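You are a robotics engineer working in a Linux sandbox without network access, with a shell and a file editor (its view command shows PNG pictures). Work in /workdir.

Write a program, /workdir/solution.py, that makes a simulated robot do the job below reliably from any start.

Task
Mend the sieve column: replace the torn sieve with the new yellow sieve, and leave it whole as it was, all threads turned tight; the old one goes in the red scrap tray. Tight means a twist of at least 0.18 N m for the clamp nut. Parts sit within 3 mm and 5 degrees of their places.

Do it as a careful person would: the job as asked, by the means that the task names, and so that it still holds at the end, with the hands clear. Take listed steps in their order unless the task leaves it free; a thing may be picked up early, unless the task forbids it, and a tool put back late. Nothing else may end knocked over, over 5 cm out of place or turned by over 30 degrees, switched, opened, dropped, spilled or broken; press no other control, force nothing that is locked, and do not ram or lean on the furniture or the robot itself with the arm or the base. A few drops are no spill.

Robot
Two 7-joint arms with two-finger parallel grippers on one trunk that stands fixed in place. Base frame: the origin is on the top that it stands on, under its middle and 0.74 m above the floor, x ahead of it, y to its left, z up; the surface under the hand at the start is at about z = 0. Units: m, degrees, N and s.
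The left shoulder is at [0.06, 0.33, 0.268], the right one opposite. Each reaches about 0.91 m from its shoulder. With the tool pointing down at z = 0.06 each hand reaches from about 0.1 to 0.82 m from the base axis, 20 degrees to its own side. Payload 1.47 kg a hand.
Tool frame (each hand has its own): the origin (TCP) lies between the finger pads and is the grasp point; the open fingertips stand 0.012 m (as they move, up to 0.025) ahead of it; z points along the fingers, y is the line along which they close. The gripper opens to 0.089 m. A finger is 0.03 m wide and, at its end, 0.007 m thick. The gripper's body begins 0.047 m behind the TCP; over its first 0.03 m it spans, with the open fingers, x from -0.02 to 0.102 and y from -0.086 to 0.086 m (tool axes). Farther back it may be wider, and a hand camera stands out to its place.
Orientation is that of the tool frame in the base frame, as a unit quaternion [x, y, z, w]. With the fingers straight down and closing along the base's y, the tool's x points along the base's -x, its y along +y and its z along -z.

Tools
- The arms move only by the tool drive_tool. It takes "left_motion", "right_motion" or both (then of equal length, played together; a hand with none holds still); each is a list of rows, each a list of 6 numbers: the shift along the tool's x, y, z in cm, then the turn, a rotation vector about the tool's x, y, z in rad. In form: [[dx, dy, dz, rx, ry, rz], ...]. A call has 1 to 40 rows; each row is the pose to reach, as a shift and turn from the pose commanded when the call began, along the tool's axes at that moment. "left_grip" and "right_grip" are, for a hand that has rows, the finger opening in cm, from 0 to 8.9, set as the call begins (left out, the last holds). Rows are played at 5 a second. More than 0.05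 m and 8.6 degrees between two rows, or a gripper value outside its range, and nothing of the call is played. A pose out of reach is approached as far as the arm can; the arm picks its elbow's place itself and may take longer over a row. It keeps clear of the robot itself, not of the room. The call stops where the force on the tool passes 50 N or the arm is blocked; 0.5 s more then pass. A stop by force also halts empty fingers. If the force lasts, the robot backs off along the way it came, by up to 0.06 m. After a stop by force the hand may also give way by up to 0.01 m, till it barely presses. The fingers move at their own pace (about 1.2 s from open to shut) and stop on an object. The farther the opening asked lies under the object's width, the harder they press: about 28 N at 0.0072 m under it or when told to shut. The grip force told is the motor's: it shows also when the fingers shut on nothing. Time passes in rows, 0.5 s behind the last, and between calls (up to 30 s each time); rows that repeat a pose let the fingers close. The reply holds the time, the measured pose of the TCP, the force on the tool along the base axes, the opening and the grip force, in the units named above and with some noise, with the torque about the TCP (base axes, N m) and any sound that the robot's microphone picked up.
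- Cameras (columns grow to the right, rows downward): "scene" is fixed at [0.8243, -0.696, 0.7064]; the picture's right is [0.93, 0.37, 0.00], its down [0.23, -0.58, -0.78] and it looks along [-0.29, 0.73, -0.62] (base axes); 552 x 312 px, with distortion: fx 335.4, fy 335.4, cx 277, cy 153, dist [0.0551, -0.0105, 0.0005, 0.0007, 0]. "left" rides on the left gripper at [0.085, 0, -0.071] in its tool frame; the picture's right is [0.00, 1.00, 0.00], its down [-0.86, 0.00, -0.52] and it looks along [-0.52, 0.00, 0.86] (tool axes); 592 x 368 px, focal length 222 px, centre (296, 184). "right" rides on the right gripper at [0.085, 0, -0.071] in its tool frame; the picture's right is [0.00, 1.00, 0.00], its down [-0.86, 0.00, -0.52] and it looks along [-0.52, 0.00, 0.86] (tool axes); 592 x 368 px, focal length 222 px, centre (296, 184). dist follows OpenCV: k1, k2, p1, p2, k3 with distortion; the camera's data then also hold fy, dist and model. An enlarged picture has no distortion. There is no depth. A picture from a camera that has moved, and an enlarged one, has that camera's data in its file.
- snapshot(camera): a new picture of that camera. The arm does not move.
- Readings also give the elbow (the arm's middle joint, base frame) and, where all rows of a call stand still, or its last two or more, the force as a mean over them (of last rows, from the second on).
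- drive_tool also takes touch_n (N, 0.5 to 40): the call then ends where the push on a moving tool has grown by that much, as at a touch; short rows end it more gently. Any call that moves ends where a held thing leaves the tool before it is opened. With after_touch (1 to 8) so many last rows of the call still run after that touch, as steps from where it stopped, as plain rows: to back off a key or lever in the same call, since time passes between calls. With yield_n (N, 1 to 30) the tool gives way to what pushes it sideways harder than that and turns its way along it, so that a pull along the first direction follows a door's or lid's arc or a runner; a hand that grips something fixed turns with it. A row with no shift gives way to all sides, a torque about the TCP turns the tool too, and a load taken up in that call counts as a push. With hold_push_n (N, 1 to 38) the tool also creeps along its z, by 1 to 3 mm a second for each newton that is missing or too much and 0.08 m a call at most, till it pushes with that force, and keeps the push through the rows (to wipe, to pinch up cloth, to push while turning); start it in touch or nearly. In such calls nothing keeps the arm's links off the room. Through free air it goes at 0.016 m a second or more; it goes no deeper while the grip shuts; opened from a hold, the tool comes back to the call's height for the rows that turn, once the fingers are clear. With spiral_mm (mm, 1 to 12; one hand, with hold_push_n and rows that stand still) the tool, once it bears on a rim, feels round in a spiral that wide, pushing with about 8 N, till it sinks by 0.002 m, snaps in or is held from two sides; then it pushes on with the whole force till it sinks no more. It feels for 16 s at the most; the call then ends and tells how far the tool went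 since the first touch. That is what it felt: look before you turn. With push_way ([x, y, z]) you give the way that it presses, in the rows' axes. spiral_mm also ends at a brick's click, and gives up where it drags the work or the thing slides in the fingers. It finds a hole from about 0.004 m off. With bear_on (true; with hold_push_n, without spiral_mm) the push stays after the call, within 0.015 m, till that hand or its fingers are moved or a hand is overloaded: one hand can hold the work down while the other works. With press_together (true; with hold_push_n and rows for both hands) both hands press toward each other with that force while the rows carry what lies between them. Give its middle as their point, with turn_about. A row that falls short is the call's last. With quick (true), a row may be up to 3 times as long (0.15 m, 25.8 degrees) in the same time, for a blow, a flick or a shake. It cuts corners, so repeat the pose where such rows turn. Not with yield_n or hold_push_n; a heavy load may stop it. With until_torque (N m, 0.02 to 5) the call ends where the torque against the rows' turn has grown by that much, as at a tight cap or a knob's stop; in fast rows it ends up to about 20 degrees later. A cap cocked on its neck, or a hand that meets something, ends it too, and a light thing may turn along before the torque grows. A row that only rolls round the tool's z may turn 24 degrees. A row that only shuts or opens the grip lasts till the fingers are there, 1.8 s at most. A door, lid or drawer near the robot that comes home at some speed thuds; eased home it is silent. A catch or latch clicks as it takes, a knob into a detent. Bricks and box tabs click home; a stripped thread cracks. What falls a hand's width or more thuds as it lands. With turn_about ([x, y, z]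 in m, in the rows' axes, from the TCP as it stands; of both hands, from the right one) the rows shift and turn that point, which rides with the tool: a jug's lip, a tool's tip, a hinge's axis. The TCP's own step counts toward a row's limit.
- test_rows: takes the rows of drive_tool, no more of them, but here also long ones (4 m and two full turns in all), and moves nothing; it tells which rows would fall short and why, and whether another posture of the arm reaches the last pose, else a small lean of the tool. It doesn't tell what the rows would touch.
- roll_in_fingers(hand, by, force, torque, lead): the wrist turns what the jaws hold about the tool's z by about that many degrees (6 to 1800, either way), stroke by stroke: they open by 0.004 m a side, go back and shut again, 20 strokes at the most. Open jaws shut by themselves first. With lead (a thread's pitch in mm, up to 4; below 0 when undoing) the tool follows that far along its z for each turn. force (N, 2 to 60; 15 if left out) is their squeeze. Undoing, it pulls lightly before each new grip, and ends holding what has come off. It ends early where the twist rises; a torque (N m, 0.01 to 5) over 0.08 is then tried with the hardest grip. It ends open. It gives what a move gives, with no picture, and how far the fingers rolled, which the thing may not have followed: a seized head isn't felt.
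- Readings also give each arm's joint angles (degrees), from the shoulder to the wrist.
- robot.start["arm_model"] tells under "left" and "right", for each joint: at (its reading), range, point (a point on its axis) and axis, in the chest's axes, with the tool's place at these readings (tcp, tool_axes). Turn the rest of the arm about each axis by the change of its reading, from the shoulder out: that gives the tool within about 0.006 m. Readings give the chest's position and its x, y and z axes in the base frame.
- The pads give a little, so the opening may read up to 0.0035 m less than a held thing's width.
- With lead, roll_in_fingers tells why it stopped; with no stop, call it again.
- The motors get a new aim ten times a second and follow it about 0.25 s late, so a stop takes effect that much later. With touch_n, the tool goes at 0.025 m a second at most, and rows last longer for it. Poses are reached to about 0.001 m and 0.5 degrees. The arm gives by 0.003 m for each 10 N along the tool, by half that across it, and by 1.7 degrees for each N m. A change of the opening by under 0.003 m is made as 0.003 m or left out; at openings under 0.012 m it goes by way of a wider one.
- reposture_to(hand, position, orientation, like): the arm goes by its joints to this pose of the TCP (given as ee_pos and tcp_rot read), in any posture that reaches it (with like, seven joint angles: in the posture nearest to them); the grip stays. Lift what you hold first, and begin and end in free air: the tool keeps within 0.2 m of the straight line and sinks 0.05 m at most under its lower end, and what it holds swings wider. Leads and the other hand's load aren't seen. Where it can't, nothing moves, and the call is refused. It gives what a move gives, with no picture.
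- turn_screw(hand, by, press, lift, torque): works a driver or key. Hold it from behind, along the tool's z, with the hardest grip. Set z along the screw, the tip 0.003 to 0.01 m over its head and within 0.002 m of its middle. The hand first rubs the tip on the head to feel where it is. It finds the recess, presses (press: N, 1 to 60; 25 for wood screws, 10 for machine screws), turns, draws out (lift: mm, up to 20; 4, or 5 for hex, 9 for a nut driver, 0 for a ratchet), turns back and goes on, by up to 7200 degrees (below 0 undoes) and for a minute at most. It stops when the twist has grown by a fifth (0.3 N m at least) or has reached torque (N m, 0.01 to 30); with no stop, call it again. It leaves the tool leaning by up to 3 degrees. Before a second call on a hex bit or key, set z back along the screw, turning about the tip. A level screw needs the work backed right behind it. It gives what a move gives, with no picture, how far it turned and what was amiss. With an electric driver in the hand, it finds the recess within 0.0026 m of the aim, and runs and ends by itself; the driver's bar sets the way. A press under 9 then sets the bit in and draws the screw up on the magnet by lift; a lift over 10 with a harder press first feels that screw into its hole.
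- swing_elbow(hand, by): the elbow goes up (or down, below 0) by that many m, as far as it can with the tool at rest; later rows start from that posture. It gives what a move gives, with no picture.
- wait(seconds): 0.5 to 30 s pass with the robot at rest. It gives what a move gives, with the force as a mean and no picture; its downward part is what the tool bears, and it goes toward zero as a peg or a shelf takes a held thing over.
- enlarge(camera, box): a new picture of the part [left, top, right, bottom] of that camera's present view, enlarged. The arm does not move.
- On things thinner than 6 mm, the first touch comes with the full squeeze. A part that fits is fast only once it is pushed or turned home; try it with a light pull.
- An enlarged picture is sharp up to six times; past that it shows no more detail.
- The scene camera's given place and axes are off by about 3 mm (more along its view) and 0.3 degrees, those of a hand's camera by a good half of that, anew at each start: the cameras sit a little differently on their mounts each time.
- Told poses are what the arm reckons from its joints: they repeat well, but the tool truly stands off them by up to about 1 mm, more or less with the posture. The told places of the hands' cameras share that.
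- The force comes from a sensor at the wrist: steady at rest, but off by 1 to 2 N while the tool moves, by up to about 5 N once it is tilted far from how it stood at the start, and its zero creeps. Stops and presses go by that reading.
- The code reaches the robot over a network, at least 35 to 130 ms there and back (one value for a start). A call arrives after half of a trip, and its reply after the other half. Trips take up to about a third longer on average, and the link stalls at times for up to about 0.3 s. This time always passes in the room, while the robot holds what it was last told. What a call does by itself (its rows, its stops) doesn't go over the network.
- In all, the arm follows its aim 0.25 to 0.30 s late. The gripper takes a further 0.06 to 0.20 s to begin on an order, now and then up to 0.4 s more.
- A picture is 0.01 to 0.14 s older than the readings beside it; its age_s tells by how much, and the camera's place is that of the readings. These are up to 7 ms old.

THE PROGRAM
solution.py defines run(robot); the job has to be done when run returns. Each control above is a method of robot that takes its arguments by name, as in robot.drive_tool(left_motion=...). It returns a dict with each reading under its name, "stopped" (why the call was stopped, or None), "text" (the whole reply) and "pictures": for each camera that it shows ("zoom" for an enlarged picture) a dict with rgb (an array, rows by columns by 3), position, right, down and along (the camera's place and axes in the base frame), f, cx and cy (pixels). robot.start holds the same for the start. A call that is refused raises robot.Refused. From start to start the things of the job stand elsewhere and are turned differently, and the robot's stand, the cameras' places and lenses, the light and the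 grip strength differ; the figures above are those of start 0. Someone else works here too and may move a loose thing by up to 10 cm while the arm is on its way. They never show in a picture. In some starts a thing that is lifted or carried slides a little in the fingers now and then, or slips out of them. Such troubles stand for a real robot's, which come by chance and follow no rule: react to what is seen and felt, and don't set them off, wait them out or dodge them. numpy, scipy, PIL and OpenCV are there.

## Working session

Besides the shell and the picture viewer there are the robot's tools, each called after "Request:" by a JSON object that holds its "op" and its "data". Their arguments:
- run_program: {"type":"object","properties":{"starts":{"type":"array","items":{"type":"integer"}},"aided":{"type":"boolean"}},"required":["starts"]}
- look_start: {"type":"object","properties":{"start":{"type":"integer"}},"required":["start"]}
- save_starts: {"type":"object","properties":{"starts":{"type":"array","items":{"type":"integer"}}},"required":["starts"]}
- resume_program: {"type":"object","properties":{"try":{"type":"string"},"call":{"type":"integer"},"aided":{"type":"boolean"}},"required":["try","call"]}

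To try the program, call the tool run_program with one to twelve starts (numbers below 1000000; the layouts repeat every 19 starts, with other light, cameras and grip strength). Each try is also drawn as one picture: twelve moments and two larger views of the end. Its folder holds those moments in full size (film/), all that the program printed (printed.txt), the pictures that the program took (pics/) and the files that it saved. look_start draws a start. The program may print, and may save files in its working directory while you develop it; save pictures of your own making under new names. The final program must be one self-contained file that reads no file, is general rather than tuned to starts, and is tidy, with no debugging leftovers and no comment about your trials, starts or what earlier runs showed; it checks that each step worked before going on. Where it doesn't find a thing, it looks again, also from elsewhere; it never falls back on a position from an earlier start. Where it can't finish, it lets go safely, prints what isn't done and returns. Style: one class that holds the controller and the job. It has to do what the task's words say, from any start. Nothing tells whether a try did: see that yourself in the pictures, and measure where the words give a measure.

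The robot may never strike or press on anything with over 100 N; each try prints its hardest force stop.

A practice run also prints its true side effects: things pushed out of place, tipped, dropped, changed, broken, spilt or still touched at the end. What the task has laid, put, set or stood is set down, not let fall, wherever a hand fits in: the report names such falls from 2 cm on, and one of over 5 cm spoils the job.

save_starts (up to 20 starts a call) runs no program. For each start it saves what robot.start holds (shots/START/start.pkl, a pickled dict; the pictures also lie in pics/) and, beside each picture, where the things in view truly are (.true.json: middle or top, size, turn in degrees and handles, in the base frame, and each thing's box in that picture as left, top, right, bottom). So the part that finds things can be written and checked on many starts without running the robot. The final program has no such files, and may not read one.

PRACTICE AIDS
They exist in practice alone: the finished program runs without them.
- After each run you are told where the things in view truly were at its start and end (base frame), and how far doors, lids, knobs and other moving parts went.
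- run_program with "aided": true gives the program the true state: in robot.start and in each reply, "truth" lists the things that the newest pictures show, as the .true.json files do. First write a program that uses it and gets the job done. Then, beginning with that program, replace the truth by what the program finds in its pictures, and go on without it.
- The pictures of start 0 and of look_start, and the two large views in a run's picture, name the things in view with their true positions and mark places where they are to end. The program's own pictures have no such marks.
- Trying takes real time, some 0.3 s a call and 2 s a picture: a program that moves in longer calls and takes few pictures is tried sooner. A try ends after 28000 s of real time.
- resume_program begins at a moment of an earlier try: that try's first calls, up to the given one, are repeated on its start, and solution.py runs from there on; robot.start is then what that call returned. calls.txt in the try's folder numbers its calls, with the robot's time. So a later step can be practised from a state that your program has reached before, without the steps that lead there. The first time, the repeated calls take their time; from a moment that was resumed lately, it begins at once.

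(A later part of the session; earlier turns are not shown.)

```bash
cd /workdir && sed -n 420,830p p2.py
```

```text
    def best_turn(views, shape, position, yaws, radius):
        """The pose near a position at which the pictures' edges bear the shape out best."""
        shifts = grid((-radius, radius + 1e-6), (-radius, radius + 1e-6), .004).reshape(-1, 3)
        support = np.array([sum(edge_support(view, shape, pose(position, yaw), shifts, .004) for view in views)
                            for yaw in yaws])
        yaw, shift = np.unravel_index(support.argmax(), support.shape)
        return pose(position + shifts[shift], yaws[yaw])

    @staticmethod
    def likeliest(chance, least):
        return TABLE.reshape(-1, 3)[chance.argmax()] if chance.max() > least else None

    def find_clamp(self, views):
        place = self.likeliest(sum(column_chance(view, TABLE) for view in views), .3)
        if place is None:
            return False
        shape, members = self.assembly()
        views = self.past(views, *members)
        T = self.best_turn(views, shape, place, heading(self.clamp.T[:3, 0]) + np.arange(-90, 90, 4), .012)
        T, quality, _ = fit([v for v in views if v.camera != 'scene'], shape, T, [.01, .01, 0, 0, 0, .1], .006)
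        if quality > .35:
            self.place_clamp(T)
        return quality > .35

    def find_tray(self, views):
        views = self.past(views, self.tray)
        place = self.likeliest(sum(patch_chance(view, 'red', TABLE, .055, .11, .02) for view in views), .6)
        starts = [] if place is None else [self.best_turn(views, TRAY, place, np.arange(0, 90, 5), .024)]
        poses = [fit(views, TRAY, T, [.01, .01, 0, 0, 0, .1], .006)[0] for T in starts + [self.tray.T] if T is not None]
        shares = [np.array([red_floor(view, T) for view in views]) for T in poses]
        if not poses or np.max(shares) < .8:
            return False
        self.tray.T, self.tray.lost = poses[np.argmax([(share ** 4).sum() for share in shares])], False
        return True

    def find_new_sieve(self, views):
        place = self.likeliest(sum(patch_chance(view, 'yellow', TABLE, .027, .05, .025)
                                   * (lookup(open_pixels(view), project(view, TABLE + .02 * UP)) > .5)
                                   for view in self.past(views, self.new)), .4)
        if place is not None:
            self.new.T, self.new.lost = pose(place + .004 * UP), False
        return place is not None

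    def map_ground(self, views):
        """Marks the bare table round the clamp, all level ground, and what stands between that and the robot."""
        def near(thing, gap):
            return (distance(thing.shape, apply(inverse(thing.T), TABLE.reshape(-1, 3) + .008 * UP)) < gap
                    ).reshape(self.table.shape)

        for view in self.past(views):
            patches = ndimage.label(plain_ground(view, TABLE))[0]
            for known, seeds in ((self.table, near(self.clamp, .04)), (self.ground, near(self.new, .05))):
                votes = np.bincount(patches[seeds | known], minlength=patches.max() + 1)
                known |= (patches > 0) & (votes[patches] > 60)
        self.ground |= self.table | (norm(TABLE - self.tray.T[:3, 3], axis=-1) < .07)
        for thing in self.things():
            self.ground |= near(thing, .03)
        before_ground = np.logical_or.accumulate(self.ground[::-1])[::-1]
        tall = ndimage.binary_opening(before_ground & ~self.ground, iterations=7)
        self.tall_distance, self.edge_distance = depth_into(~tall), depth_into(before_ground)

    def survey(self):
        """Finds the column, the tray and the new sieve, and maps the table."""
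        self.clamp.T = pose(yaw=90)
        for part in self.parts[1:]:
            part.T, part.seated, part.label_known = self.clamp.T @ part.seat, True, True
        views = [self.view_of(picture, camera) for camera, picture in self.robot.start['pictures'].items()]
        for self.hand, side in SIDES.items():
            self.roll(side * self.joints()[6] / 2)
        for stations in ([(.47, .24, 40), (.5, .16, 200)], [(.55, .1, 100), (.45, .4, 280)]):
            for self.hand, side in SIDES.items():
                for x, y, winding in stations:
                    position = np.array([x, side * y, .32])
                    self.travel(pointing_down(position, self.bearing(position) + side * winding), .06)
                    views.append(self.snapshot())
                self.withdraw()
            views.append(self.snapshot('scene'))
            if self.find_clamp(views):
                for part in self.parts[1:]:
                    part.lost = False
                if self.find_tray(views) and self.find_new_sieve(views):
                    self.map_ground([view for view in views if view.camera != 'scene'])
                    return
        raise RuntimeError('the column, the tray or the new sieve is not to be seen')

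    def calibrate(self):
        """Looks at the clamp from both sides, which tells how the hand's camera really sits."""
        for _ in range(2):
            shape, members = self.assembly()
            top = self.clamp.T[:3, 3] + .2 * UP
            sides = [heading(self.clamp.T[:3, 0]) + side for side in (90, -90)]
            ahead = abs(wrap(sides[0] - self.bearing(top), 180))
            sides = [yaw + max(0, WINDING[0] + 5 - ahead) * np.sign(wrap(sides[0] - self.bearing(top), 180)) for yaw in sides]
            views = []
            for yaw in sorted(sides, key=lambda yaw: abs((yaw - self.bearing(top)) % 360 - self.winding(self.aim))):
                self.hover_over(top, [yaw])
                views += self.pictures_of_clamp()
            views = self.past(views, *members)
            T, quality, mount = fit(views, shape, self.clamp.T, [.01, .01, 0, 0, 0, .05], .008, np.zeros(6))
            if quality > .55:
                if not self.mounts:
                    T = self.facing_front(views, T)
                self.mounts[self.hand] = mount
                self.place_clamp(T)
                return
            self.find_clamp([self.snapshot(), self.snapshot('scene')])
        raise RuntimeError('the clamp is not where it seemed to be')

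    @staticmethod
    def facing_front(views, T):
        """The clamp's pose turned so that the sieves' labels face its -y."""
        votes = sum(label_votes(view, T @ pose(z * UP)) for view in views for z in (.038, .062, .11))
        return T if votes[250:290].sum() >= votes[70:110].sum() else T @ pose(yaw=180)

    def measure_clamp(self):
        for _ in range(2):
            views = self.pictures_of_clamp()
            T, quality, _ = fit(self.past(views, self.clamp), BASE, self.clamp.T, [.004, .004, 0, 0, 0, .03])
            if quality > .5:
                self.place_clamp(T)
                return
            if not self.find_clamp([views[0], self.snapshot('scene')]):
                break
        raise RuntimeError('the clamp is not where it was')

    def measure(self, part):
        """Fits the part's pose to new pictures. Returns whether it is there."""
        def fitted(T):
            return fit(views, part.shape, T, np.r_[.01, .01, .004, .05 * np.array(part.turns)], .006, pivot=T)[:2]

        views = self.past(self.pictures_of(part), part)
        T, quality = fitted(part.T)
        for by in circle(.008, 0, 6) if quality < .7 else []:
            other = fitted(shifted(part.T, by))
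            T, quality = other if other[1] > quality + .03 else (T, quality)
        if quality > .5:
            self.settle(part, T, quality, views)
        return quality > .5

    def settle(self, part, T, quality, views):
        """Takes the pose as the part's, but level if that fits about as well, and no lower than the table."""
        slant = abs(wrap(tilt(T), 180))
        if slant < 12:
            level, as_good, _ = fit(views, part.shape, levelled(T, np.sign(T[2, 2]) * UP),
                                    [.002, .002, .002, 0, 0, .1 * part.turns[2]], .0025)
            T = level if as_good > quality - .07 or slant < 2 else T
        sight = (views[0].T - T)[:3, 3]
        part.T, part.lost = shifted(T, sight / sight[2] * max(0, -heights(part, T)[0] - .0005)), False
        self.judge_seat(part)

    def judge_seat(self, part):
        local = inverse(self.clamp.T @ part.seat) @ part.T
        part.seated = bool(norm(local[:2, 3]) < .003 and -.002 < local[2, 3] < part.rest + .0025 and tilt(local) < 4
                           and (part.kind != 'bar' or abs(wrap(heading(local[:3, 0]), 180)) < 2))

    def measure_hold(self):
        """Fits how the load sits in the fingers to new pictures. Returns whether it was seen."""
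        part = self.load
        views = self.past(self.pictures_of(part), part)
        T, quality, _ = fit(views, part.shape, part.T, [.003, .0005, .004, .005, .005, .005], .005, pivot=self.tool())
        for sunk, pitch in product((0, .006, .012, .018), (0, -12, 12, -24, 24)) if quality < .7 else [(0, 0)]:
            other = fit(views, part.shape, self.tool() @ pose(sunk * UP) @ turned(ACROSS, pitch) @ self.hold,
                        [.004, .0005, .005, .02, .15, .02], .005, pivot=self.tool())[:2]
            T, quality = other if other[1] > quality + .05 else (T, quality)
        if quality > .45:
            part.T, self.hold = T, inverse(self.tool()) @ T
        return quality > .45

    def read_label(self, part):
        """Looks round the sieve for its label, and turns the sieve's pose so that the label faces -y."""
        votes = np.zeros(360)
        window = np.clip((LABEL + 1.5 - np.abs(wrap(np.arange(360) - np.arange(360)[:, None]))) / 3, 0, 1)
        top = part.T[:3, 3] + .03 * UP
        facing = heading(part.T[:3, 1]) if part.label_known else tool_yaw(self.aim)
        for _ in range(5):
            self.hover_over(top, self.nearest_yaw(top, facing) + np.array([0, -10, 10]), .045)
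            if not self.measure(part):
                raise RuntimeError(f'the {part.name} has moved')
            votes += label_votes(self.past(self.pictures_of(part), part)[0], part.T)
            label = (window @ votes).argmax()
            if (window @ votes)[label] > LABEL:
                break
            unseen = (window @ (votes == 0)).argmax()
            facing = heading(part.T[:3, 0]) + 180 + (label if (window @ votes)[label] > 5 else unseen)
        if (window @ votes)[label] > 5:
            part.T = part.T @ pose(yaw=label + 90)
        part.label_known = True

    def nearest_yaw(self, position, yaw):
        """The yaw nearest to this one that the wrist can take there."""
        bearing = self.bearing(position)
        return bearing + np.clip((yaw - bearing) % 360, WINDING[0] + 1, WINDING[1] - 1)

    def locate(self, part):
        """Looks at the part where it should be. Returns whether it is there."""
        top = middle(part) * (1, 1, 0) + heights(part)[1] * UP
        if norm((self.aim[:3, 3] - top)[:2]) > .015 or not .02 < self.aim[2, 3] - top[2] < .14 \
                or self.opening() < part.width + .01:
            self.hover_over(top, opening=part.width + .018)
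        if top[2] > .08:
            self.measure_clamp()
        if not self.measure(part):
            self.lose(part)
        return not part.lost

    def locate_tray(self):
        self.use(self.best_hand(self.tray.T[:3, 3] + .26 * UP))
        views, yaws = [], None
        for above in (.2, .25, .25):
            self.hover_over(self.tray.T[:3, 3], yaws, above=above)
            views += [self.snapshot(), self.snapshot('scene')]
            if self.find_tray(views):
                return
            yaws = tool_yaw(self.aim) + np.arange(90, 271, 15)
        raise RuntimeError('the scrap tray is not to be seen')

    # ------------------------------------------------------------ searching for what is lost

    @staticmethod
    def likely_poses(part, views, turns, spots, blur):
        """For each of the part's attitudes and each cluster of spots under it, the best pose with its support."""
        results = []
        clusters = np.unique((spots - spots.min(0)) // .08, axis=0, return_inverse=True)[1].ravel()
        for cluster in range(clusters.max() + 1):
            centre = spots[clusters == cluster].mean(0)
            shifts = spots[clusters == cluster] - centre
            near = [view for view in views if (np.abs(project(view, centre) / view.size - .5) < .55).all()]
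            for T in (shifted(turn, centre) for turn in turns if near):
                support = [edge_support(view, part.shape, T, shifts, blur) * painted(view, part, T, shifts) for view in near]
                support = np.sort(support, 0)[-2:].sum(0) / 2
                results.append((support.max(), shifted(T, shifts[support.argmax()])))
        return sorted(results, key=lambda result: -result[0])

    def try_pose(self, part, views, start):
        """The part's pose as fitted from this start, and how well the views bear it out."""
        T, quality, _ = fit(views, part.shape, start, np.r_[[.006] * 3, .2 * np.array(part.turns)], .005, pivot=start)
        taken = any(norm(middle(other) - middle(part, T)) < .012 for other in self.parts if not other.lost)
        if taken or heights(part, T)[0] < -.03 * min(norm((view.T - T)[:3, 3]) for view in views):
            return start, 0.
        return T, quality * np.mean([painted(view, part, T) for view in views])

    def suspects(self, part, views):
        """Poses on the ground and on the column at which the views show something like the part, the best first."""
        def nearness(T):
            return 1 / (1 + norm((middle(part, T) - middle(part))[:2]))

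        ground = ndimage.binary_dilation(self.ground, iterations=8) & (self.tall_distance > -.02) & (self.edge_distance > 0)
        aloft = apply(self.clamp.T, block((.08 if part.kind == 'nut' else .03, .03, .03), .006) + self.column_top() * UP)
        turns = attitudes(part, part.lies, range(0, 180, 5) if part.kind == 'bar' else range(0, 360, 60))
        masked = [unexplained(view, self.things()) for view in views]
        results = [result for spots in (TABLE[::2, ::2][ground[::2, ::2]] + .003 * UP, aloft)
                   for result in self.likely_poses(part, masked, turns, spots, .005) if result[0] > .08]
        starts = [self.clamp.T @ part.seat]
        for _, T in sorted(results, key=lambda result: -result[0] * nearness(result[1])):
            alike = sum(norm(middle(part, T) - middle(part, other)) < .03 and abs(tilt(T) - tilt(other)) < 9 for other in starts)
            if len(starts) < 70 and alike < (4 if part.kind == 'bar' else 2):
                starts.append(T)
        views = self.past([view for view in views if view.camera != 'scene'])
        results = [self.try_pose(part, views, T) for T in starts]
        return [T for T, quality in sorted(results, key=lambda result: -result[1] * nearness(result[0])) if quality > .25]

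    def recognise(self, part, views, guess):
        """The pose near the guess that fits the part to the views best, and how well."""
        if part.kind == 'bar':
            turns = attitudes(part, range(-18, 19, 6), heading(guess[:3, 0]) + np.arange(-6, 7, 3))
        else:
            turns = attitudes(part, range(15, 180, 15), range(0, 360, 30)) + attitudes(part, part.lies, range(15, 360, 30))
        spots = block((.016, .016, .012), .004) + middle(part, guess) * (1, 1, 0) + heights(part, guess)[0] * UP
        starts = [T for _, T in self.likely_poses(part, views, turns, spots[spots[:, 2] > -.005], .003)]
        starts = [guess] + starts[4:8] + sum(([T for T in starts if round(tilt(T) / 45) == band][:4] for band in range(5)), [])
        views = self.past(views)
        return max((self.try_pose(part, views, T) for T in starts), key=lambda result: result[1])

    def confirm(self, part, guess):
        """Looks closely from two sides at a suspect. Returns whether it is the part."""
        self.use(self.best_hand(middle(part, guess) + .09 * UP))
        views, yaws = [], None
        for least in (.33, .52 if part.kind == 'bar' else .6):
            self.hover_over(middle(part, guess), yaws, above=.08, opening=.075)
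            views += self.close_ups([middle(part, guess)], .03 + part.skin[:, 0].max())
            guess, quality = self.recognise(part, views, guess)
            if quality < least:
                return False
            yaws = tool_yaw(self.aim) + np.arange(90, 271, 15)
        turn = heading((inverse(guess) @ part.T)[:3, 0])
        guess = guess @ pose(yaw=turn - wrap(turn, 180) * part.turns[2])
        self.settle(part, guess, quality, self.past(views))
        return True

    def search(self, part):
        """Looks for a lost part from above: round where it was last seen, then all over the table."""
        self.call('wait', seconds=2)
        last, seen = middle(part), []
        stations = [np.array([x, y, 0]) for x, y in ((.55, 0), (.45, -.2), (.45, .2), (.55, -.42), (.55, .42))]
        for station in [last] + sorted(stations, key=lambda station: norm(station - last)):
            station = np.r_[np.clip(station[:2], (.42, -.5), (.58, .5)), .23]
            self.use(self.best_hand(station + .04 * UP))
            views = [self.snapshot('scene')]
            for winding in (60, 180, 300)[::1 if self.winding(self.aim) < 180 else -1]:
                self.hover_over(station, [self.bearing(station) + winding], opening=.075)
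                views.append(self.snapshot())
            suspects = [T for T in self.suspects(part, views) if sum(norm(middle(part, T) - place) < .025 for place in seen) < 2
                        and max(self.spare_reach(hand, middle(part, T) + .03 * UP) for hand in SIDES) > 0]
            for _ in range(3):
                if suspects:
                    seen.append(middle(part, suspects[0]))
                    if self.confirm(part, suspects[0]):
                        self.map_ground(views[1:])
                        return
                    suspects = [T for T in suspects if norm(middle(part, T) - seen[-1]) > .025]
        raise LookupError(f'the {part.name} is not to be found')

    # ------------------------------------------------------------ planning

    def grasps(self, part):
        """Tool poses that hold an upright part."""
        yaws = (0, 180) if part.kind == 'bar' else heading(self.clamp.T[:3, 0]) - heading(part.T[:3, 0]) + np.arange(0, 360, 15)
        return [part.T @ pointing_down((part.tip + fingertip(part.width)) * UP, yaw) for yaw in yaws]

    @staticmethod
    def before(grasp):
        """Where the hand comes from; a leaning hand comes from farther off, to get under overhangs."""
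        return grasp @ pose((-.045 if tilt(grasp) > 170 else -.07) * UP)

    def gap_on_way(self, part, grasp, opening):
        """The least gap for the hand on its way down to the grasp; none where the fingers met something twice."""
        if sum(norm((grasp - T)[:3, 3]) < .012 and angle_between(grasp, T) < 25 for T in part.snags) > 1:
            return -1
        before = self.before(grasp)
        above = [shifted(before, rise * UP) for rise in np.arange(.03, .21 - before[2, 3], .03)]
        return self.clearance([grasp, (grasp + before) / 2, before] + above, opening, part)

    def free_spots(self, part, near, hands, count=4, apart=.03):
        """Poses for the part on the bare table, in reach of these hands, the best first."""
        bare = self.table.copy()
        for thing in self.things(part):
            corners = cv2.convexHull(cells(apply(thing.T, thing.skin)).astype(np.int32))
            bare &= cv2.fillConvexPoly(np.ones(bare.shape, np.uint8), corners, 0) > 0
        room = depth_into(bare)
        places = TABLE[::3, ::3][room[::3, ::3] > .02]
        places = places[[min(self.spare_reach(hand, p + .12 * UP) for hand in hands) > .02 for p in places]]
        costs = norm((places - near)[:, :2], axis=1) + 2 * (.1 - lookup(self.tall_distance, cells(places))).clip(0) \
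            + (.12 - lookup(self.edge_distance, cells(places))).clip(0)
        radius, spots = part.skin[:, 1].max(), []
        for yaw in range(0, 180, 15) if part.kind == 'bar' else [0]:
            spine = apply(pose(yaw=yaw), np.outer(np.linspace(-1, 1, 9), (part.skin[:, 0].max() - radius, 0, 0)))
            gaps = lookup(room, cells(places[:, None] + spine)).min(1) - radius
            spots += [(cost + 5 * max(0, .04 - gap), pose(place, yaw))
                      for cost, place, gap in zip(costs, places, gaps) if gap > .008]
        chosen = []
        for _, T in sorted(spots, key=lambda pair: pair[0]):
            if all(norm((T - other)[:3, 3]) > apart for other in chosen):
                chosen.append(T)
            if len(chosen) == count:
                break
        return chosen

    def spins(self, part, T):
        """The poses at T that do equally well for the part."""
        return [T @ pose(yaw=yaw) for yaw in range(0, 360, 180 if part.kind == 'bar' else 15)]

    def parking(self, part, near, hands):
        """Goals on the bare table, as (rank, pose) pairs."""
        return [(rank, T) for rank, spot in enumerate(self.free_spots(part, near, hands)) for T in self.spins(part, spot)]

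    def plan(self, part, goals):
        """Chooses a grasp and one of the goals, the earlier the better, so that the hand has room at both."""
        options, gaps = [], {}
        for grasp in self.grasps(part) if tilt(part.T) < ASKEW else []:
            if not self.reachable(grasp):
                continue
            for rank, goal in goals:
                there = goal @ inverse(part.T) @ grasp
                if self.reachable(there):
                    turns = abs(self.winding(grasp) - self.winding(self.aim)) + 2 * abs(self.winding(there) - self.winding(grasp))
                    options.append((.05 * rank + turns / 1500, (grasp, there, goal)))

        def gap_at(T):
            key = T.round(4).tobytes()
            if key not in gaps:
                gaps[key] = self.gap_on_way(part, T, part.width + .018)
            return gaps[key]

        choice = self.cheapest(options, lambda option: min(gap_at(option[0]), gap_at(option[1])), .002)
        return choice and (choice[0], choice[2])

    def ways_to_turn(self, part, stages):
        """Grasps across a part that lies anyhow, each with an attitude to let it go in, the best first.

        The fingertips stay off the ground, and above the rim of a sieve that the part lies on.
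        """
        starts, offsets = self.spins(part, part.T), (0, -.03, .03, -.06, .06)
        if part.kind != 'bar':
            flat = part.T @ pose(yaw=heading(-part.T[2, :2]))
            starts, offsets = [T for T in self.spins(part, flat)[::2] if abs(T[2, 1]) < .2], (0,)
        tip, floor, ways = fingertip(part.girth), min(heights(part)[0], .01), []
        if part.girth > .05 and heights(part)[0] > .06:
            floor = self.column_top() - .001
        bites = np.array(list(product(np.arange(-.012, .0121, .002), [0], np.arange(-.001, .0111, .002))))
        corners = bites[:, None] + [(-.015, 0, 0), (.015, 0, 0)]
        for start, (penalty, pitch), sign, offset in product(starts, stages, (1, -1), offsets):
            now = np.degrees(np.arctan2(-start[2, 0], start[2, 2]))
            end = lying(part, sign * pitch, 0)
            for lean in range(LEAN[0], LEAN[1] + 1, 5):
                later = lean + wrap(sign * pitch - now)
                if not LEAN[0] <= later <= LEAN[1] or (sign < 0 and pitch % 180 == 0):
                    continue
                tips = pose((offset, 0, part.waist)) @ turned(ACROSS, 180 + lean - now)
                below = (.0015 - apply(end @ tips, corners)[..., 2].min(1)).clip(0)
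                costs = 40 * (below - np.minimum(bites[:, 2], .015 - np.abs(bites[:, 0]))) - 2 * bites[:, 2]
                costs[(apply(start @ tips, corners)[..., 2].min(1) < floor + .0012) | (below > .005)] = np.inf
```

```bash
cd /workdir && sed -n 830,1218p p2.py
```

```text
                costs[(apply(start @ tips, corners)[..., 2].min(1) < floor + .0012) | (below > .005)] = np.inf
                if costs.min() < np.inf:
                    hold = tips @ pose(bites[costs.argmin()] - tip * UP)
                    strain = sum(max(a / LEAN[0], a / LEAN[1]) ** 2 for a in (lean, later)) / 8 + 3 * abs(offset)
                    ways.append((penalty + costs.min() + strain + abs(self.winding(start @ hold) - 180) / 2000,
                                 start, start @ hold, shifted(end, below[costs.argmin()] * UP)))
        return [way[1:] for way in sorted(ways, key=lambda way: way[0])]

    def plan_turn(self, part, spots, stages):
        """Chooses how to take a part that lies anyhow, and where to let it go; the robot checks the whole way."""
        def gap_at(T):
            return self.clearance([shifted(T, rise * UP) for rise in (0, .03, .06, .1, .14)], part.girth + .018, part)

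        for start, grasp, end in self.ways_to_turn(part, stages):
            if not self.reachable(grasp) or self.gap_on_way(part, grasp, part.girth + .018) < .002:
                continue
            hold = inverse(grasp) @ start
            goals = [(rank, pose(spot[:3, 3], yaw + heading(spot[:3, 0])) @ end) for rank, spot in enumerate(spots)
                     for yaw in range(0, 360, 180 if part.kind == 'bar' else 30)]
            options = [(.04 * rank + abs(self.winding(T @ inverse(hold)) - self.winding(grasp)) / 500, T)
                       for rank, T in goals if self.reachable(T @ inverse(hold))]
            for _ in range(3):
                goal = self.cheapest(options, lambda T: gap_at(T @ inverse(hold)), .004)
                if goal is None:
                    break
                if self.can_follow(grasp, goal @ inverse(hold), part, hold):
                    part.T = start
                    return grasp, goal
                options = [(cost, T) for cost, T in options if angle_between(T, goal) > 40]
        return None

    def can_follow(self, grasp, there, part, hold):
        """Whether the arm can go to the grasp and carry the part on from it."""
        come = self.route(self.aim, self.before(grasp), part.girth + .018)
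        go = self.route(self.before(grasp), shifted(there, .036 * UP), part.girth, part, hold)
        if come is None or go is None:
            return False
        path = self.along(come + [grasp] + go + [there], .04)
        try:
            return 'every row is in reach' in self.robot.test_rows(**self.rows(path[::-(len(path) // 40 + 1)][::-1]))['text']
        except self.robot.Refused:
            return False

    # ------------------------------------------------------------ handling

    def lose(self, part):
        part.lost, part.seated, part.label_known = True, False, False

    def lose_load(self):
        part, self.load, self.hold = self.load, None, None
        self.lose(part)
        part.fell = True
        raise RuntimeError(f'the {part.name} slipped out of the fingers')

    def take(self, part, grasp, width):
        """Grips the part, after a last look from close by, and lifts it clear of its place."""
        self.travel(self.before(grasp), width + .018)
        hold = inverse(grasp) @ part.T
        if not self.measure(part):
            raise RuntimeError(f'the {part.name} has moved')
        grasp = part.T @ inverse(hold)
        self.glide(self.before(grasp))
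        if self.glide(grasp, .005, touch=5):
            if (inverse(self.tool()) @ grasp)[2, 3] > .002:
                part.snags.append(grasp)
                self.glide(self.before(grasp))
                raise RuntimeError(f'the fingers met something at the {part.name}')
            self.glide(shifted(self.tool(), .0015 * UP))
        self.set_fingers(0)
        if abs(self.opening() - width) > .005:
            raise RuntimeError(f'the fingers did not close on the {part.name}')
        hold = inverse(self.tool()) @ part.T
        hold[1, 3] = (inverse(grasp) @ part.T)[1, 3]
        foot = heights(part)[0]
        rise = max(.012, part.seat[2, 3] + part.entry + .006 - foot if foot > .06 else 0)
        self.load, self.hold = part, hold
        if self.glide(shifted(self.aim, rise * UP), .002, touch=5):
            self.glide(grasp, .002, touch=10)
            self.load = self.hold = None
            part.screwed = part.kind == 'nut'
            raise RuntimeError(f'the {part.name} does not come free')
        part.seated, part.screwed, part.snags = False, False, []
        if tilt(grasp) < 170:
            self.glide(shifted(self.before(grasp), rise * UP), .005, touch=8)
        self.measure_hold()

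    def carry(self, goal, above):
        """Brings the load over its goal. Returns whether it is seen in the fingers there."""
        self.travel(shifted(goal @ inverse(self.hold), above * UP))
        return self.measure_hold()

    def lower(self, goal, touch):
        """Lowers the load toward the goal till it touches. Returns how high above the goal it then is."""
        self.glide(shifted(goal @ inverse(self.hold), -.004 * UP), .0015, touch)
        return self.load.T[2, 3] - goal[2, 3]

    def release(self):
        part, self.load, self.hold = self.load, None, None
        self.set_fingers(self.opening() + .018)
        self.glide(shifted(self.aim, .045 * UP))
        self.judge_seat(part)
        part.fell = False

    def set_down(self, goal, picky=True):
        """Sets the load down; where it meets something too soon, it lets go only if it isn't `picky`."""
        seen = self.carry(goal, .036)
        blocked = seen and self.glide(shifted(goal @ inverse(self.hold), .012 * UP), .004, touch=5)
        if (blocked or (self.lower(goal, 3) > .0125 and seen)) and picky:
            self.glide(shifted(self.aim, .02 * UP))
            self.table &= norm(TABLE - goal[:3, 3] * (1, 1, 0), axis=-1) > .04
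            raise RuntimeError(f'something is in the way of the {self.load.name}')
        self.release()

    def insert(self, goal):
        """Sets the load into its seat; where it catches on the edge, it tries a little to each side."""
        part = self.load
        seat = inverse(self.clamp.T) @ shifted(goal, part.rest * UP)
        entry = part.entry - part.rest
        aside = self.clamp.T[:3, 1] * (.03 if part.kind == 'bar' else 0)
        seen = self.carry(shifted(self.clamp.T @ seat, aside), entry + .015)
        self.measure_clamp()
        for nudge in [(0, 0, 0), *circle(.0013, 0, 4), (0, 0, 0), *circle(.0018, 0, 8)[1::2]]:
            goal = shifted(self.clamp.T @ seat, nudge)
            tool = goal @ inverse(self.hold)
            if not seen or self.clearance([tool, shifted(tool, .02 * UP)], self.opening(), part) < -.001:
                raise RuntimeError(f'the {part.name} sits too far askew in the fingers')
            self.glide(shifted(tool, max((self.aim - tool)[2, 3], entry + .005) * UP))
            self.glide(shifted(tool, (entry + .003) * UP))
            if self.lower(goal, 3) < .0028 or self.lower(goal, 4) < .0028:
                self.release()
                return
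            self.glide(shifted(tool, (entry + .008) * UP), .004)
            seen = self.measure_hold()
        raise RuntimeError(f'the {part.name} does not go home')

    def let_go(self):
        """Leaves the hand empty and raised; what it holds is set down on a free spot."""
        for picky in (True, True, False, False):
            try:
                if self.load:
                    self.set_aside(picky)
                elif self.aim[2, 3] < .25:
                    self.set_fingers(min(.089, max(.044, self.opening() + .012 * (self.opening() < .07))))
                    self.glide(shifted(self.aim, .05 * UP), .005, touch=10)
                return
            except RuntimeError:
                pass

    def set_aside(self, picky):
        """Sets the load down on a free spot, in the resting attitude nearest to the one that it has.

        If the hand can get to none, it lowers the load where it is till something bears it.
        """
        def gap_of(goal):
            tool = goal @ inverse(self.hold)
            way = self.route(self.aim, shifted(tool, .036 * UP), self.opening(), part, self.hold)
            return self.clearance([tool], self.opening() + .018, part) if way else -1

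        part = self.load
        axis = part.T[:3, 2] * (1, 1, 0) + 1e-9 * AHEAD
        pitch = min(part.lies, key=lambda pitch: abs(pitch - tilt(part.T)))
        T = levelled(part.T, np.sin(np.radians(pitch)) * axis / norm(axis) + np.cos(np.radians(pitch)) * UP)
        T = pose(yaw=-heading(T[:3, 0])) @ shifted(T, -middle(part, T) * (1, 1, 0) - heights(part, T)[0] * UP)
        goals = [goal @ T for spot in self.free_spots(part, part.T[:3, 3], [self.hand], 6, .05)
                 for goal in self.spins(part, spot)]
        options = [(norm((T - part.T)[:3, 3]) + abs(self.winding(T @ inverse(self.hold)) - self.winding(self.aim)) / 1000, T)
                   for T in goals if self.reachable(T @ inverse(self.hold))]
        goal = self.cheapest(options, gap_of, -.01)
        if goal is None:
            self.lower(shifted(part.T, -heights(part)[0] * UP), 3)
            self.release()
        else:
            self.set_down(goal, picky)

    # ------------------------------------------------------------ the nuts

    def rise_of(self, nut):
        return nut.T[2, 3] - nut.seat[2, 3]

    def nut_grasp(self, nut, yaw):
        height = self.rise_of(nut) + nut.tip + fingertip(nut.width)
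        return pointing_down(apply(self.clamp.T @ nut.seat, height * UP), yaw)

    def come_round(self, nut, winding):
        """Brings the open fingers round the nut on its rod, with the wrist wound so far."""
        yaw = self.bearing(nut.T[:3, 3]) + winding
        self.travel(shifted(self.nut_grasp(nut, yaw), .035 * UP), .044)
        self.measure_clamp()
        self.glide(shifted(self.nut_grasp(nut, yaw), .03 * UP))
        if self.glide(self.nut_grasp(nut, yaw), .005, touch=5):
            raise RuntimeError('the fingers met something at the clamp nut')

    def leave_nut(self):
        self.set_fingers(.044)
        self.glide(pointing_down(self.aim[:3, 3] + .04 * UP, tool_yaw(self.aim)))

    def spin(self, nut, turns):
        """Turns the nut stroke by stroke, down the rod till it meets the bar or (below 0) up."""
        stroke = np.sign(turns) * (WINDING[1] - WINDING[0] - 4)
        self.come_round(nut, 180 + stroke / 2)
        for done in range(int(np.ceil(turns * 360 / stroke))):
            if done:
                self.roll(-stroke, grip=.042)
                if done % 3 == 0:
                    self.measure_clamp()
                self.glide(self.nut_grasp(nut, tool_yaw(self.aim)))
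            home = self.roll(stroke, PITCH * stroke / 360, 0, **({'until_torque': .1} if turns > 0 else {}))
            if abs(self.opening() - nut.width) > .005:
                raise RuntimeError('the fingers did not close on the clamp nut')
            if home:
                break
            rise = np.clip(self.rise_of(nut) - PITCH * stroke / 360, 0, THREAD)
            nut.T = shifted(nut.T, (rise - self.rise_of(nut)) * UP)
        self.leave_nut()

    def unscrew(self, nut):
        self.spin(nut, -max(.8, (THREAD - self.rise_of(nut)) / PITCH + .3))
        nut.screwed = False

    def tighten(self, nut):
        """Runs the nut down its rod and tries it with the full torque."""
        nut.screwed = True
        if self.rise_of(nut) > .0012:
            self.spin(nut, min(3.2, self.rise_of(nut) / PITCH + 1))
            return False
        self.come_round(nut, 270)
        for _ in range(4):
            self.call('roll_in_fingers', hand=self.hand, by=180, force=30, torque=TORQUE, lead=1000 * PITCH)
            self.aim = self.tool()
            tight = 'rose to the torque' in self.reading['text']
            if tight:
                break
        self.leave_nut()
        return tight and self.measure(nut) and nut.seated and self.rise_of(nut) < .0012

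    # ------------------------------------------------------------ the job

    def best_hand(self, *positions):
        """The hand that reaches all these positions best; the working hand is preferred."""
        return max(SIDES, key=lambda hand: min(self.spare_reach(hand, *positions), .045) + .015 * (hand == self.hand))

    def attend(self, part, goal=None):
        """Brings the best hand over the part and looks at it. Returns whether that hand reaches the goal, too."""
        for _ in range(3):
            if part.lost:
                self.search(part)
            both = [overhead(place) for place in (middle(part), goal) if place is not None]
            reaches = self.spare_reach(self.best_hand(*both), *both) > 0
            self.use(self.best_hand(*both) if reaches else self.best_hand(both[0]))
            if self.hand not in self.mounts and max(place[2] for place in both) > .2 \
                    and self.spare_reach(self.hand, overhead(self.clamp.T[:3, 3] + .1 * UP)) > 0:
                self.calibrate()
            if self.locate(part):
                return reaches
        raise RuntimeError(f'the {part.name} does not stay where it is seen')

    def turn(self, part, spots, stages):
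        """Takes a part that lies anyhow and sets it down at the best of the (penalty, tilt) stages."""
        choice = self.plan_turn(part, spots, stages)
        if choice is None:
            self.make_room(part)
            return
        grasp, goal = choice
        part.label_known = False
        self.take(part, grasp, part.girth)
        self.set_down(goal)
        if tilt(goal) > 1:
            self.lose(part)
            self.confirm(part, part.T)

    def make_room(self, part):
        """Takes one of the loose parts that lie round this one farther away."""
        def gap(other):
            return distance(other.shape, apply(inverse(other.T) @ part.T, part.skin)).min()

        for other in sorted(self.things(part, self.clamp, self.tray), key=gap):
            if not other.seated and gap(other) < .05 and self.locate(other):
                away = middle(other) - middle(part)
                choice = self.plan(other, self.parking(other, middle(other) + .12 * away / norm(away), [self.hand]))
                if choice:
                    self.take(other, choice[0], other.width)
                    self.set_down(choice[1])
                    return
        raise RuntimeError(f'the hand has no room to take the {part.name}')

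    def move(self, part, goals, put):
        """Takes the part to one of the (rank, pose) goals; if it lies badly, it is first set right."""
        choice = self.plan(part, goals)
        if choice:
            self.take(part, choice[0], part.width)
            put(choice[1])
        else:
            now = tilt(part.T)
            self.turn(part, self.free_spots(part, middle(part), [self.hand], 12, .05),
                      [(pitch / 150 + (pitch > 55) + 2 * (pitch > now - 10), pitch) for pitch in part.stages if pitch < now + 20])

    def park(self, part, near, hands):
        self.move(part, self.parking(part, near, hands), self.set_down)

    def take_off(self, part):
        """One step toward having the part off the clamp. Each such step returns whether its work is done."""
        self.attend(part)
        if not part.seated and heights(part)[1] < .075:
            return True
        if part.seated and part.screwed:
            self.unscrew(part)
        else:
            self.park(part, part.T[:3, 3], [self.hand])
        return False

    def scrap(self, part):
        self.locate_tray()
        reaches = self.attend(part, self.tray.T[:3, 3])
        floor = shifted(self.tray.T, .004 * UP)
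        if np.abs(apply(inverse(floor), middle(part))[:2]).max() < .052 and heights(part)[0] < .008 \
                and min(abs(tilt(part.T) - pitch) for pitch in part.lies) < 8 and not part.fell:
            return True
        if not reaches:
            self.park(part, floor[:3, 3], SIDES)
        elif tilt(part.T) < ASKEW:
            self.move(part, [(0, T) for T in self.spins(part, floor)], self.set_down)
        else:
            self.turn(part, [floor], [(.3 * (pitch == 90), pitch) for pitch in part.lies])
        return False

    def put_on(self, part):
        """One step toward having the part in its seat; after a setback, what is to bear it is looked at again."""
        reaches = self.attend(part, (self.clamp.T @ part.seat)[:3, 3])
        for bearer in [other for other in self.stack if other.seat[2, 3] < part.seat[2, 3]][-1:]:
            if not bearer.checked and heights(part)[0] < .06 and tilt(part.T) < ASKEW:
                self.put_on(bearer)
                return False
        if part.kind == 'sieve' and tilt(part.T) < ASKEW and (part.seated or not part.label_known):
            self.read_label(part)
        seat = self.clamp.T @ part.seat
        part.checked = part.seated and (part.kind != 'sieve' or abs(heading((inverse(seat) @ part.T)[:3, 0])) < 3.3)
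        if part.checked:
            return True
        if reaches:
            others = [] if part.kind == 'sieve' else self.spins(part, seat)[1:]
            self.move(part, [(0, seat)] + [(0 if part.kind == 'nut' else 20, T) for T in others], self.insert)
        else:
            self.park(part, seat[:3, 3], SIDES)
        return False

    def screw_on(self, nut):
        if nut.seated:
            self.attend(nut)
            return nut.seated and self.tighten(nut)
        self.put_on(nut)
        return False

    def persist(self, step, part):
        trouble, setbacks = 'it took too many tries', 0
        for _ in range(30):
            try:
                if step(part):
                    return
            except RuntimeError as setback:
                trouble, setbacks = setback, setbacks + 1
                for other in self.stack:
                    other.checked = False
                self.let_go()
                if setbacks > 12 or self.load:
                    break
        raise RuntimeError(trouble)

    def run(self):
        steps = [('take off', self.take_off, part) for part in self.nuts + [self.bar, self.cover, self.red]] \
            + [('scrap', self.scrap, self.torn)] \
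            + [('put on', self.put_on, part) for part in self.stack] \
            + [('screw on', self.screw_on, nut) for nut in self.nuts] \
            + [('check on', self.scrap, self.torn)]
        try:
            self.survey()
            while steps:
                self.persist(*steps[0][1:])
                steps.pop(0)
        except (RuntimeError, LookupError) as trouble:
            print(f'Stopped: {trouble}. Not done: ' + ', '.join(f'{verb} the {part.name}' for verb, _, part in steps))
        self.let_go()
        try:
            self.withdraw()
        except RuntimeError as trouble:
            print(f'The hand is not back at rest: {trouble}')


def run(robot):
    SieveJob(robot).run()
```

```bash
cd /workdir && cp p2.py p2_v7.py && cp p1.py p1_v7.py && cat pm.py && nproc && (timeout 500 python pm.py 100 124 0.15 2>&1 | tail -60)
```

```text
"""dev only: planning stress test with perfect perception.  python pm.py seed0 seed1 pdrop"""
import os; os.environ['OMP_NUM_THREADS']=os.environ['OPENBLAS_NUM_THREADS']='1'
import sys,glob,time,types,traceback,numpy as np,cv2
src=open('mock.py').read(); src=src[:src.index("os.makedirs(f'mk")].replace('import solution as S','')
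S=types.ModuleType('S'); exec(open('p1.py').read()+open('p2.py').read(),S.__dict__); S._log=lambda *a:ev.append(' '.join(map(str,a[:2]))); S._s=str
from p1 import *
maps=sorted(glob.glob('runs/0[12]*_start*/map_dev.png')); maps=[m for m in maps if m[5:8] in('016','020','022','023')]
a,b,pd=int(sys.argv[1]),int(sys.argv[2]),sys.argv[3]
for seed in range(a,b):
    ev=[]; r=np.random.default_rng(seed); mp=maps[r.integers(len(maps))]; lay=int(mp.split('start')[1].split('/')[0])%19
    G={'S':S,'__name__':'m'}; sys.argv=['m',str(lay),str(seed),pd]; exec(src,G); O,C,TR=G['O'],G['C'],G['TR']
    m=cv2.imread(mp)[::-1,::-1]; table,ground,tall=m[...,0]>0,m[...,1]>0,m[...,2]>0
    P=S.TABLE.reshape(-1,3); near=lambda sh,T,g:(distance(sh,apply(inverse(T),P+.008*UP))<g).reshape(table.shape)
    edge=S.depth_into(np.logical_or.accumulate(ground[::-1])[::-1])
    if seed%3:
        free=ndimage.binary_closing(table|near(BASE,C,.035)&ground&(edge>.012),iterations=4)&~near(TRAY,TR,.02); room=S.depth_into(free); td=S.depth_into(~tall)
        for _ in range(300):
            N=pose((r.uniform(.44,.605),r.uniform(-.16,.16),0),r.uniform(20,150)); c=S.cells(apply(N,skin(BASE[:1])))
            far=apply(N,[(-ROD,0,.25),(ROD,0,.25)])
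            if lookup(room,c).min()>.008 and lookup(td,c).min()>.05 and far[:,0].max()<.635:
                D=N@inverse(C); C[:]=N
                for o in O[:-1]: o.T=D@o.T
                table=free&~near(BASE,C,.012); break
    G['Robot'].pic=lambda s,cam,bx=None:dict(rgb=np.zeros((4,4,3)),position=(s.T.get(cam,np.eye(4))@G['CAM'])[:3,3],**{k:(s.T.get(cam,np.eye(4))@G['CAM'])[:3,i] for i,k in enumerate(('right','down','along'))},f=222,cx=2,cy=2)
    rb=G['Robot']()
    def fit_(views,shape,T,*a,**k):
        if len(shape)>=len(BASE): return shifted(C,r.normal(size=3)*(3e-4,3e-4,0)),.85,np.zeros(6)
        o=min([o for o in O if o.shape is shape],key=lambda o:norm(S.middle(o)-S.middle(o,T)))
        return (shifted(o.T,r.normal(size=3)*3e-4),.85,None) if norm(S.middle(o)-S.middle(o,T))<.014 else (T,0.,None)
    S.fit=fit_; S.label_votes=lambda v,T:np.where(abs(wrap(np.arange(360)+90))<29,1.,-1.)
    class J(S.SieveJob):
        moved=False
        def survey(s):
            s.clamp.T,s.clamp.lost,s.tray.T,s.tray.lost=C.copy(),False,TR.copy(),False
            for p in s.parts[1:]: p.T,p.seated,p.label_known,p.lost=C@p.seat,True,True,False
            s.new.T,s.new.lost=O[-1].T.copy(),False; s.table,s.ground,s.tall_distance,s.edge_distance=table.copy(),ground,S.depth_into(~tall),edge
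            for h,side in S.SIDES.items(): rb.T[h]=s.aims[h]=pointing_down(S.REST[h],s.bearing(S.REST[h],h)+180)
            s.reading=rb.read()
        def close_ups(s,*a): return [s.snapshot()]
        def find_tray(s,v): return True
        def drive(s,path,*a,**k):
            if min(s.reach_left(T) for T in path)<-.004: ev.append('REACH %.4f'%min(s.reach_left(T) for T in path))
            g=s.clearance(path[::2]+path[-1:],min(s.opening(),a[0] if a and a[0] is not None else 1),s.load,s.hold,-1) if len(path)>5 and not k and np.abs(path[0]-path[-1])[:3,3].max()>.02 else 1
            if g<0:
                td=s.tall_distance; s.tall_distance=np.ones_like(td); g=s.clearance(path[::2]+path[-1:],s.opening(),s.load,s.hold,-1); s.tall_distance=td
                if g<0: ev.append('HIT %.4f %s'%(g,traceback.extract_stack()[-3].name))
            return super().drive(path,*a,**k)
        def real(s,p): return min([o for o in O if o.name==p.name and not any(q is not p and not q.lost and norm((q.T-o.T)[:3,3])<.005 for q in s.parts)],key=lambda o:norm((o.T-p.T)[:3,3]))
        def search(s,p):
            o=s.real(p)
            if not s.confirm(p,o.T.copy()): raise LookupError('confirm')
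        def recognise(s,p,v,g): return g,.9
        def attend(s,p,goal=None):
            if not p.lost and not p.seated and p is not s.torn and heights(p)[1]<.04 and goal is not None and not s.moved and r.random()<.15:
                o=s.real(p); on=S.depth_into(s.ground&(s.edge_distance>0))
                for _ in range(50):
                    d=r.uniform(.04,.1); a=r.uniform(0,7); N=shifted(o.T,(d*np.cos(a),d*np.sin(a),0)); N[2,3]=rb.floor(o,N); W=apply(N,o.skin)
                    if lookup(on,S.cells(W)).min()>.01 and all(distance(t.shape,apply(inverse(t.T),W)).min()>.02 for t in s.things(p)) and abs(apply(inverse(TR),N[:3,3])[:2]).max()>.08:
                        o.T=N; s.moved=True; ev.append('moved '+p.name); break
            return super().attend(p,goal)
        def let_go(s):
            e=sys.exc_info()[1]
            if e and 'slipped' not in str(e): ev.append('!! '+str(e)[:50]+' @'+'/'.join(f.name for f in traceback.extract_tb(e.__traceback__)[1:4]))
            return super().let_go()
    heights=S.heights; t0=time.time(); job=J(rb)
    try: job.run()
    except Exception: ev.append(traceback.format_exc()[-600:])
    ok=all(norm(apply(inverse(C),o.T[:3,3])-p.seat[:3,3])<.003 for o,p in zip(O[2:5]+O[6:],(job.bar,job.cover,job.red,job.new))) and all(o.thread is not None and o.thread<.0006 for o in O[:2])
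    print(seed,'OK' if ok else 'FAIL',mp[5:16],np.round([*C[:2,3],heading(C[:3,0])],3).tolist(),'t%d cpu%d'%(rb.t,time.time()-t0),ev[:7],flush=True)
2
Stopped: the fingers met something at the yellow sieve. Not done: put on the yellow sieve, put on the red sieve, put on the sieve cover, put on the clamp bar, screw on the clamp nut, screw on the clamp nut, check on the torn sieve
100 FAIL 023_start20 [0.538, -0.068, 25.584] t529 cpu13 ['DROP clamp nut', 'DROP yellow sieve', 'REACH -0.0680', 'REACH -0.0633', 'REACH -0.0680', '!! the fingers met something at the yellow sieve @put_on/move/turn', 'REACH -0.0680']
Stopped: the fingers met something at the red sieve. Not done: put on the red sieve, put on the sieve cover, put on the clamp bar, screw on the clamp nut, screw on the clamp nut, check on the torn sieve
101 FAIL 020_start33 [0.499, 0.091, 96.866] t552 cpu17 ['DROP red sieve', 'REACH -0.1859', 'REACH -0.1812', 'REACH -0.1859', '!! the fingers met something at the red sieve @put_on/move/turn', 'REACH -0.1859', 'REACH -0.1855']
Stopped: the fingers met something at the clamp nut. Not done: screw on the clamp nut, screw on the clamp nut, check on the torn sieve
102 FAIL 020_start40 [0.511, -0.116, 35.0] t607 cpu42 ['DROP clamp nut', 'moved yellow sieve', 'REACH -0.0677', 'REACH -0.0646', 'REACH -0.0677', '!! the fingers met something at the clamp nut @screw_on/put_on/move', 'REACH -0.0677']
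Stopped: the hand has no room to take the torn sieve. Not done: scrap the torn sieve, put on the yellow sieve, put on the red sieve, put on the sieve cover, put on the clamp bar, screw on the clamp nut, screw on the clamp nut, check on the torn sieve
103 FAIL 022_start21 [0.477, -0.102, 131.823] t441 cpu18 ['!! the clamp nut does not come free @take_off/park/move', 'DROP torn sieve', '!! the hand has no room to take the torn sieve @scrap/turn/make_room', '!! the hand has no room to take the torn sieve @scrap/turn/make_room', '!! the hand has no room to take the torn sieve @scrap/turn/make_room', '!! the hand has no room to take the torn sieve @scrap/turn/make_room', '!! the hand has no room to take the torn sieve @scrap/turn/make_room']
Stopped: the hand has no room to take the torn sieve. Not done: scrap the torn sieve, put on the yellow sieve, put on the red sieve, put on the sieve cover, put on the clamp bar, screw on the clamp nut, screw on the clamp nut, check on the torn sieve
104 FAIL 022_start46 [0.554, -0.091, 36.304] t453 cpu14 ['!! the clamp nut does not come free @take_off/park/move', 'DROP torn sieve', 'DROP torn sieve', '!! the hand has no room to take the torn sieve @scrap/turn/make_room', '!! the hand has no room to take the torn sieve @scrap/turn/make_room', '!! the hand has no room to take the torn sieve @scrap/turn/make_room', '!! the hand has no room to take the torn sieve @scrap/turn/make_room']
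105 OK 020_start32 [0.475, -0.151, 139.0] t699 cpu14 ['moved clamp nut']
106 OK 022_start21 [0.472, -0.057, 27.182] t855 cpu20 ['DROP red sieve', 'REACH -0.1115', 'HIT -0.0103 take', 'REACH -0.1078', 'REACH -0.0604', 'REACH -0.0602', 'REACH -0.1110']
107 OK 016_start24 [0.519, 0.001, 115.522] t736 cpu21 ['DROP sieve cover', '!! the hand has no room to take the sieve cover @put_on/move/turn', 'moved sieve cover']
Stopped: there is no clear way for the hand. Not done: put on the red sieve, put on the sieve cover, put on the clamp bar, screw on the clamp nut, screw on the clamp nut, check on the torn sieve
The hand is not back at rest: the hand met something on its way
108 FAIL 016_start19 [0.599, -0.101, 65.0] t495 cpu21 ['DROP red sieve', 'DROP yellow sieve', '!! the fingers met something at the red sieve @put_on/move/turn', '!! there is no clear way for the hand @put_on/attend/attend', '!! there is no clear way for the hand @put_on/attend/attend', '!! there is no clear way for the hand @put_on/attend/attend', '!! there is no clear way for the hand @put_on/attend/attend']
Stopped: the hand has no room to take the red sieve. Not done: put on the red sieve, put on the sieve cover, put on the clamp bar, screw on the clamp nut, screw on the clamp nut, check on the torn sieve
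109 FAIL 022_start21 [0.539, -0.098, 39.688] t437 cpu24 ['DROP clamp bar', 'DROP red sieve', '!! the hand has no room to take the red sieve @put_on/move/turn', '!! the hand has no room to take the red sieve @put_on/move/turn', '!! the hand has no room to take the red sieve @put_on/move/turn', '!! the hand has no room to take the red sieve @put_on/move/turn', '!! the hand has no room to take the red sieve @put_on/move/turn']
110 OK 022_start23 [0.556, -0.129, 77.938] t766 cpu18 ['moved clamp bar', 'HIT -0.0184 take']
Stopped: the hand has no room to take the torn sieve. Not done: scrap the torn sieve, put on the yellow sieve, put on the red sieve, put on the sieve cover, put on the clamp bar, screw on the clamp nut, screw on the clamp nut, check on the torn sieve
111 FAIL 020_start41 [0.488, 0.15, 148.0] t481 cpu81 ['DROP clamp nut', 'DROP torn sieve', '!! the hand has no room to take the torn sieve @scrap/move/turn', '!! the hand has no room to take the torn sieve @scrap/move/turn', '!! the hand has no room to take the torn sieve @scrap/move/turn', '!! the hand has no room to take the torn sieve @scrap/move/turn', '!! the hand has no room to take the torn sieve @scrap/move/turn']
112 OK 016_start28 [0.483, -0.06, 113.913] t672 cpu13 ['DROP clamp bar']
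113 FAIL 020_start32 [0.537, -0.095, 60.012] t514 cpu15 ['DROP red sieve', 'moved clamp bar', 'DROP clamp nut', 'HIT -0.0449 take', 'n run\n  File "<string>", line 1678, in persist\n  File "<string>", line 1671, in screw_on\n  File "<string>", line 1662, in put_on\n  File "<string>", line 1615, in move\n  File "<string>", line 1586, in turn\n  File "<string>", line 1383, in take\n  File "<string>", line 751, in glide\n  File "/workdir/pm.py", line 47, in drive\n    return super().drive(path,*a,**k)\n           ~~~~~~~~~~~~~^^^^^^^^^^^^^\n  File "<string>", line 729, in drive\n  File "<string>", line 609, in call\n  File "<string>", line 110, in drive_tool\nAssertionError: (np.float64(0.0033989541012199227), np.float64(8.69411458344938))\n']
Stopped: there is no clear way for the hand. Not done: scrap the torn sieve, put on the yellow sieve, put on the red sieve, put on the sieve cover, put on the clamp bar, screw on the clamp nut, screw on the clamp nut, check on the torn sieve
114 FAIL 016_start26 [0.57, 0.05, 97.0] t409 cpu17 ['DROP clamp nut', 'DROP clamp nut', 'DROP torn sieve', 'HIT -0.0014 hover_over', '!! the hand has no room to take the torn sieve @scrap/turn/make_room', 'REACH -0.0057', 'REACH -0.0069']
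Stopped: the hand met something on its way. Not done: screw on the clamp nut, check on the torn sieve
The hand is not back at rest: there is no clear way for the hand
115 FAIL 022_start43 [0.54, 0.014, 126.749] t624 cpu17 ['DROP clamp nut', 'HIT -0.0444 take', 'DROP clamp nut', 'HIT -0.0041 take', '!! the fingers met something at the clamp nut @screw_on/put_on/move', '!! the hand met something on its way @screw_on/put_on/attend', '!! the hand met something on its way @screw_on/put_on/attend']
116 FAIL 016_start30 [0.524, 0.031, 59.021] t330 cpu8 ['DROP clamp nut', 'DROP torn sieve', 'REACH -0.2646', 'in <module>\n    try: job.run()\n         ~~~~~~~^^\n  File "<string>", line 1698, in run\n  File "<string>", line 1678, in persist\n  File "<string>", line 1644, in scrap\n  File "<string>", line 1586, in turn\n  File "<string>", line 1383, in take\n  File "<string>", line 751, in glide\n  File "/workdir/pm.py", line 47, in drive\n    return super().drive(path,*a,**k)\n           ~~~~~~~~~~~~~^^^^^^^^^^^^^\n  File "<string>", line 729, in drive\n  File "<string>", line 609, in call\n  File "<string>", line 110, in drive_tool\nAssertionError: (np.float64(0.007601008134695087), np.float64(8.818506264174395))\n']
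Stopped: the fingers met something at the sieve cover. Not done: put on the sieve cover, put on the clamp bar, screw on the clamp nut, screw on the clamp nut, check on the torn sieve
The hand is not back at rest: there is no clear way for the hand
117 FAIL 016_start25 [0.556, -0.067, 140.0] t809 cpu35 ['DROP clamp nut', 'moved red sieve', 'DROP sieve cover', 'REACH -0.0434', 'REACH -0.0411', 'REACH -0.0434', '!! the fingers met something at the sieve cover @put_on/move/turn']
118 OK 020_start37 [0.51, -0.007, 99.222] t691 cpu14 ['DROP clamp bar']
119 OK 020_start39 [0.551, 0.036, 66.98] t760 cpu18 ['moved red sieve', 'DROP clamp bar']
120 OK 020_start34 [0.507, -0.131, 134.0] t677 cpu14 ['moved clamp bar']
121 OK 020_start32 [0.504, -0.091, 23.899] t703 cpu16 ['moved clamp bar']
```

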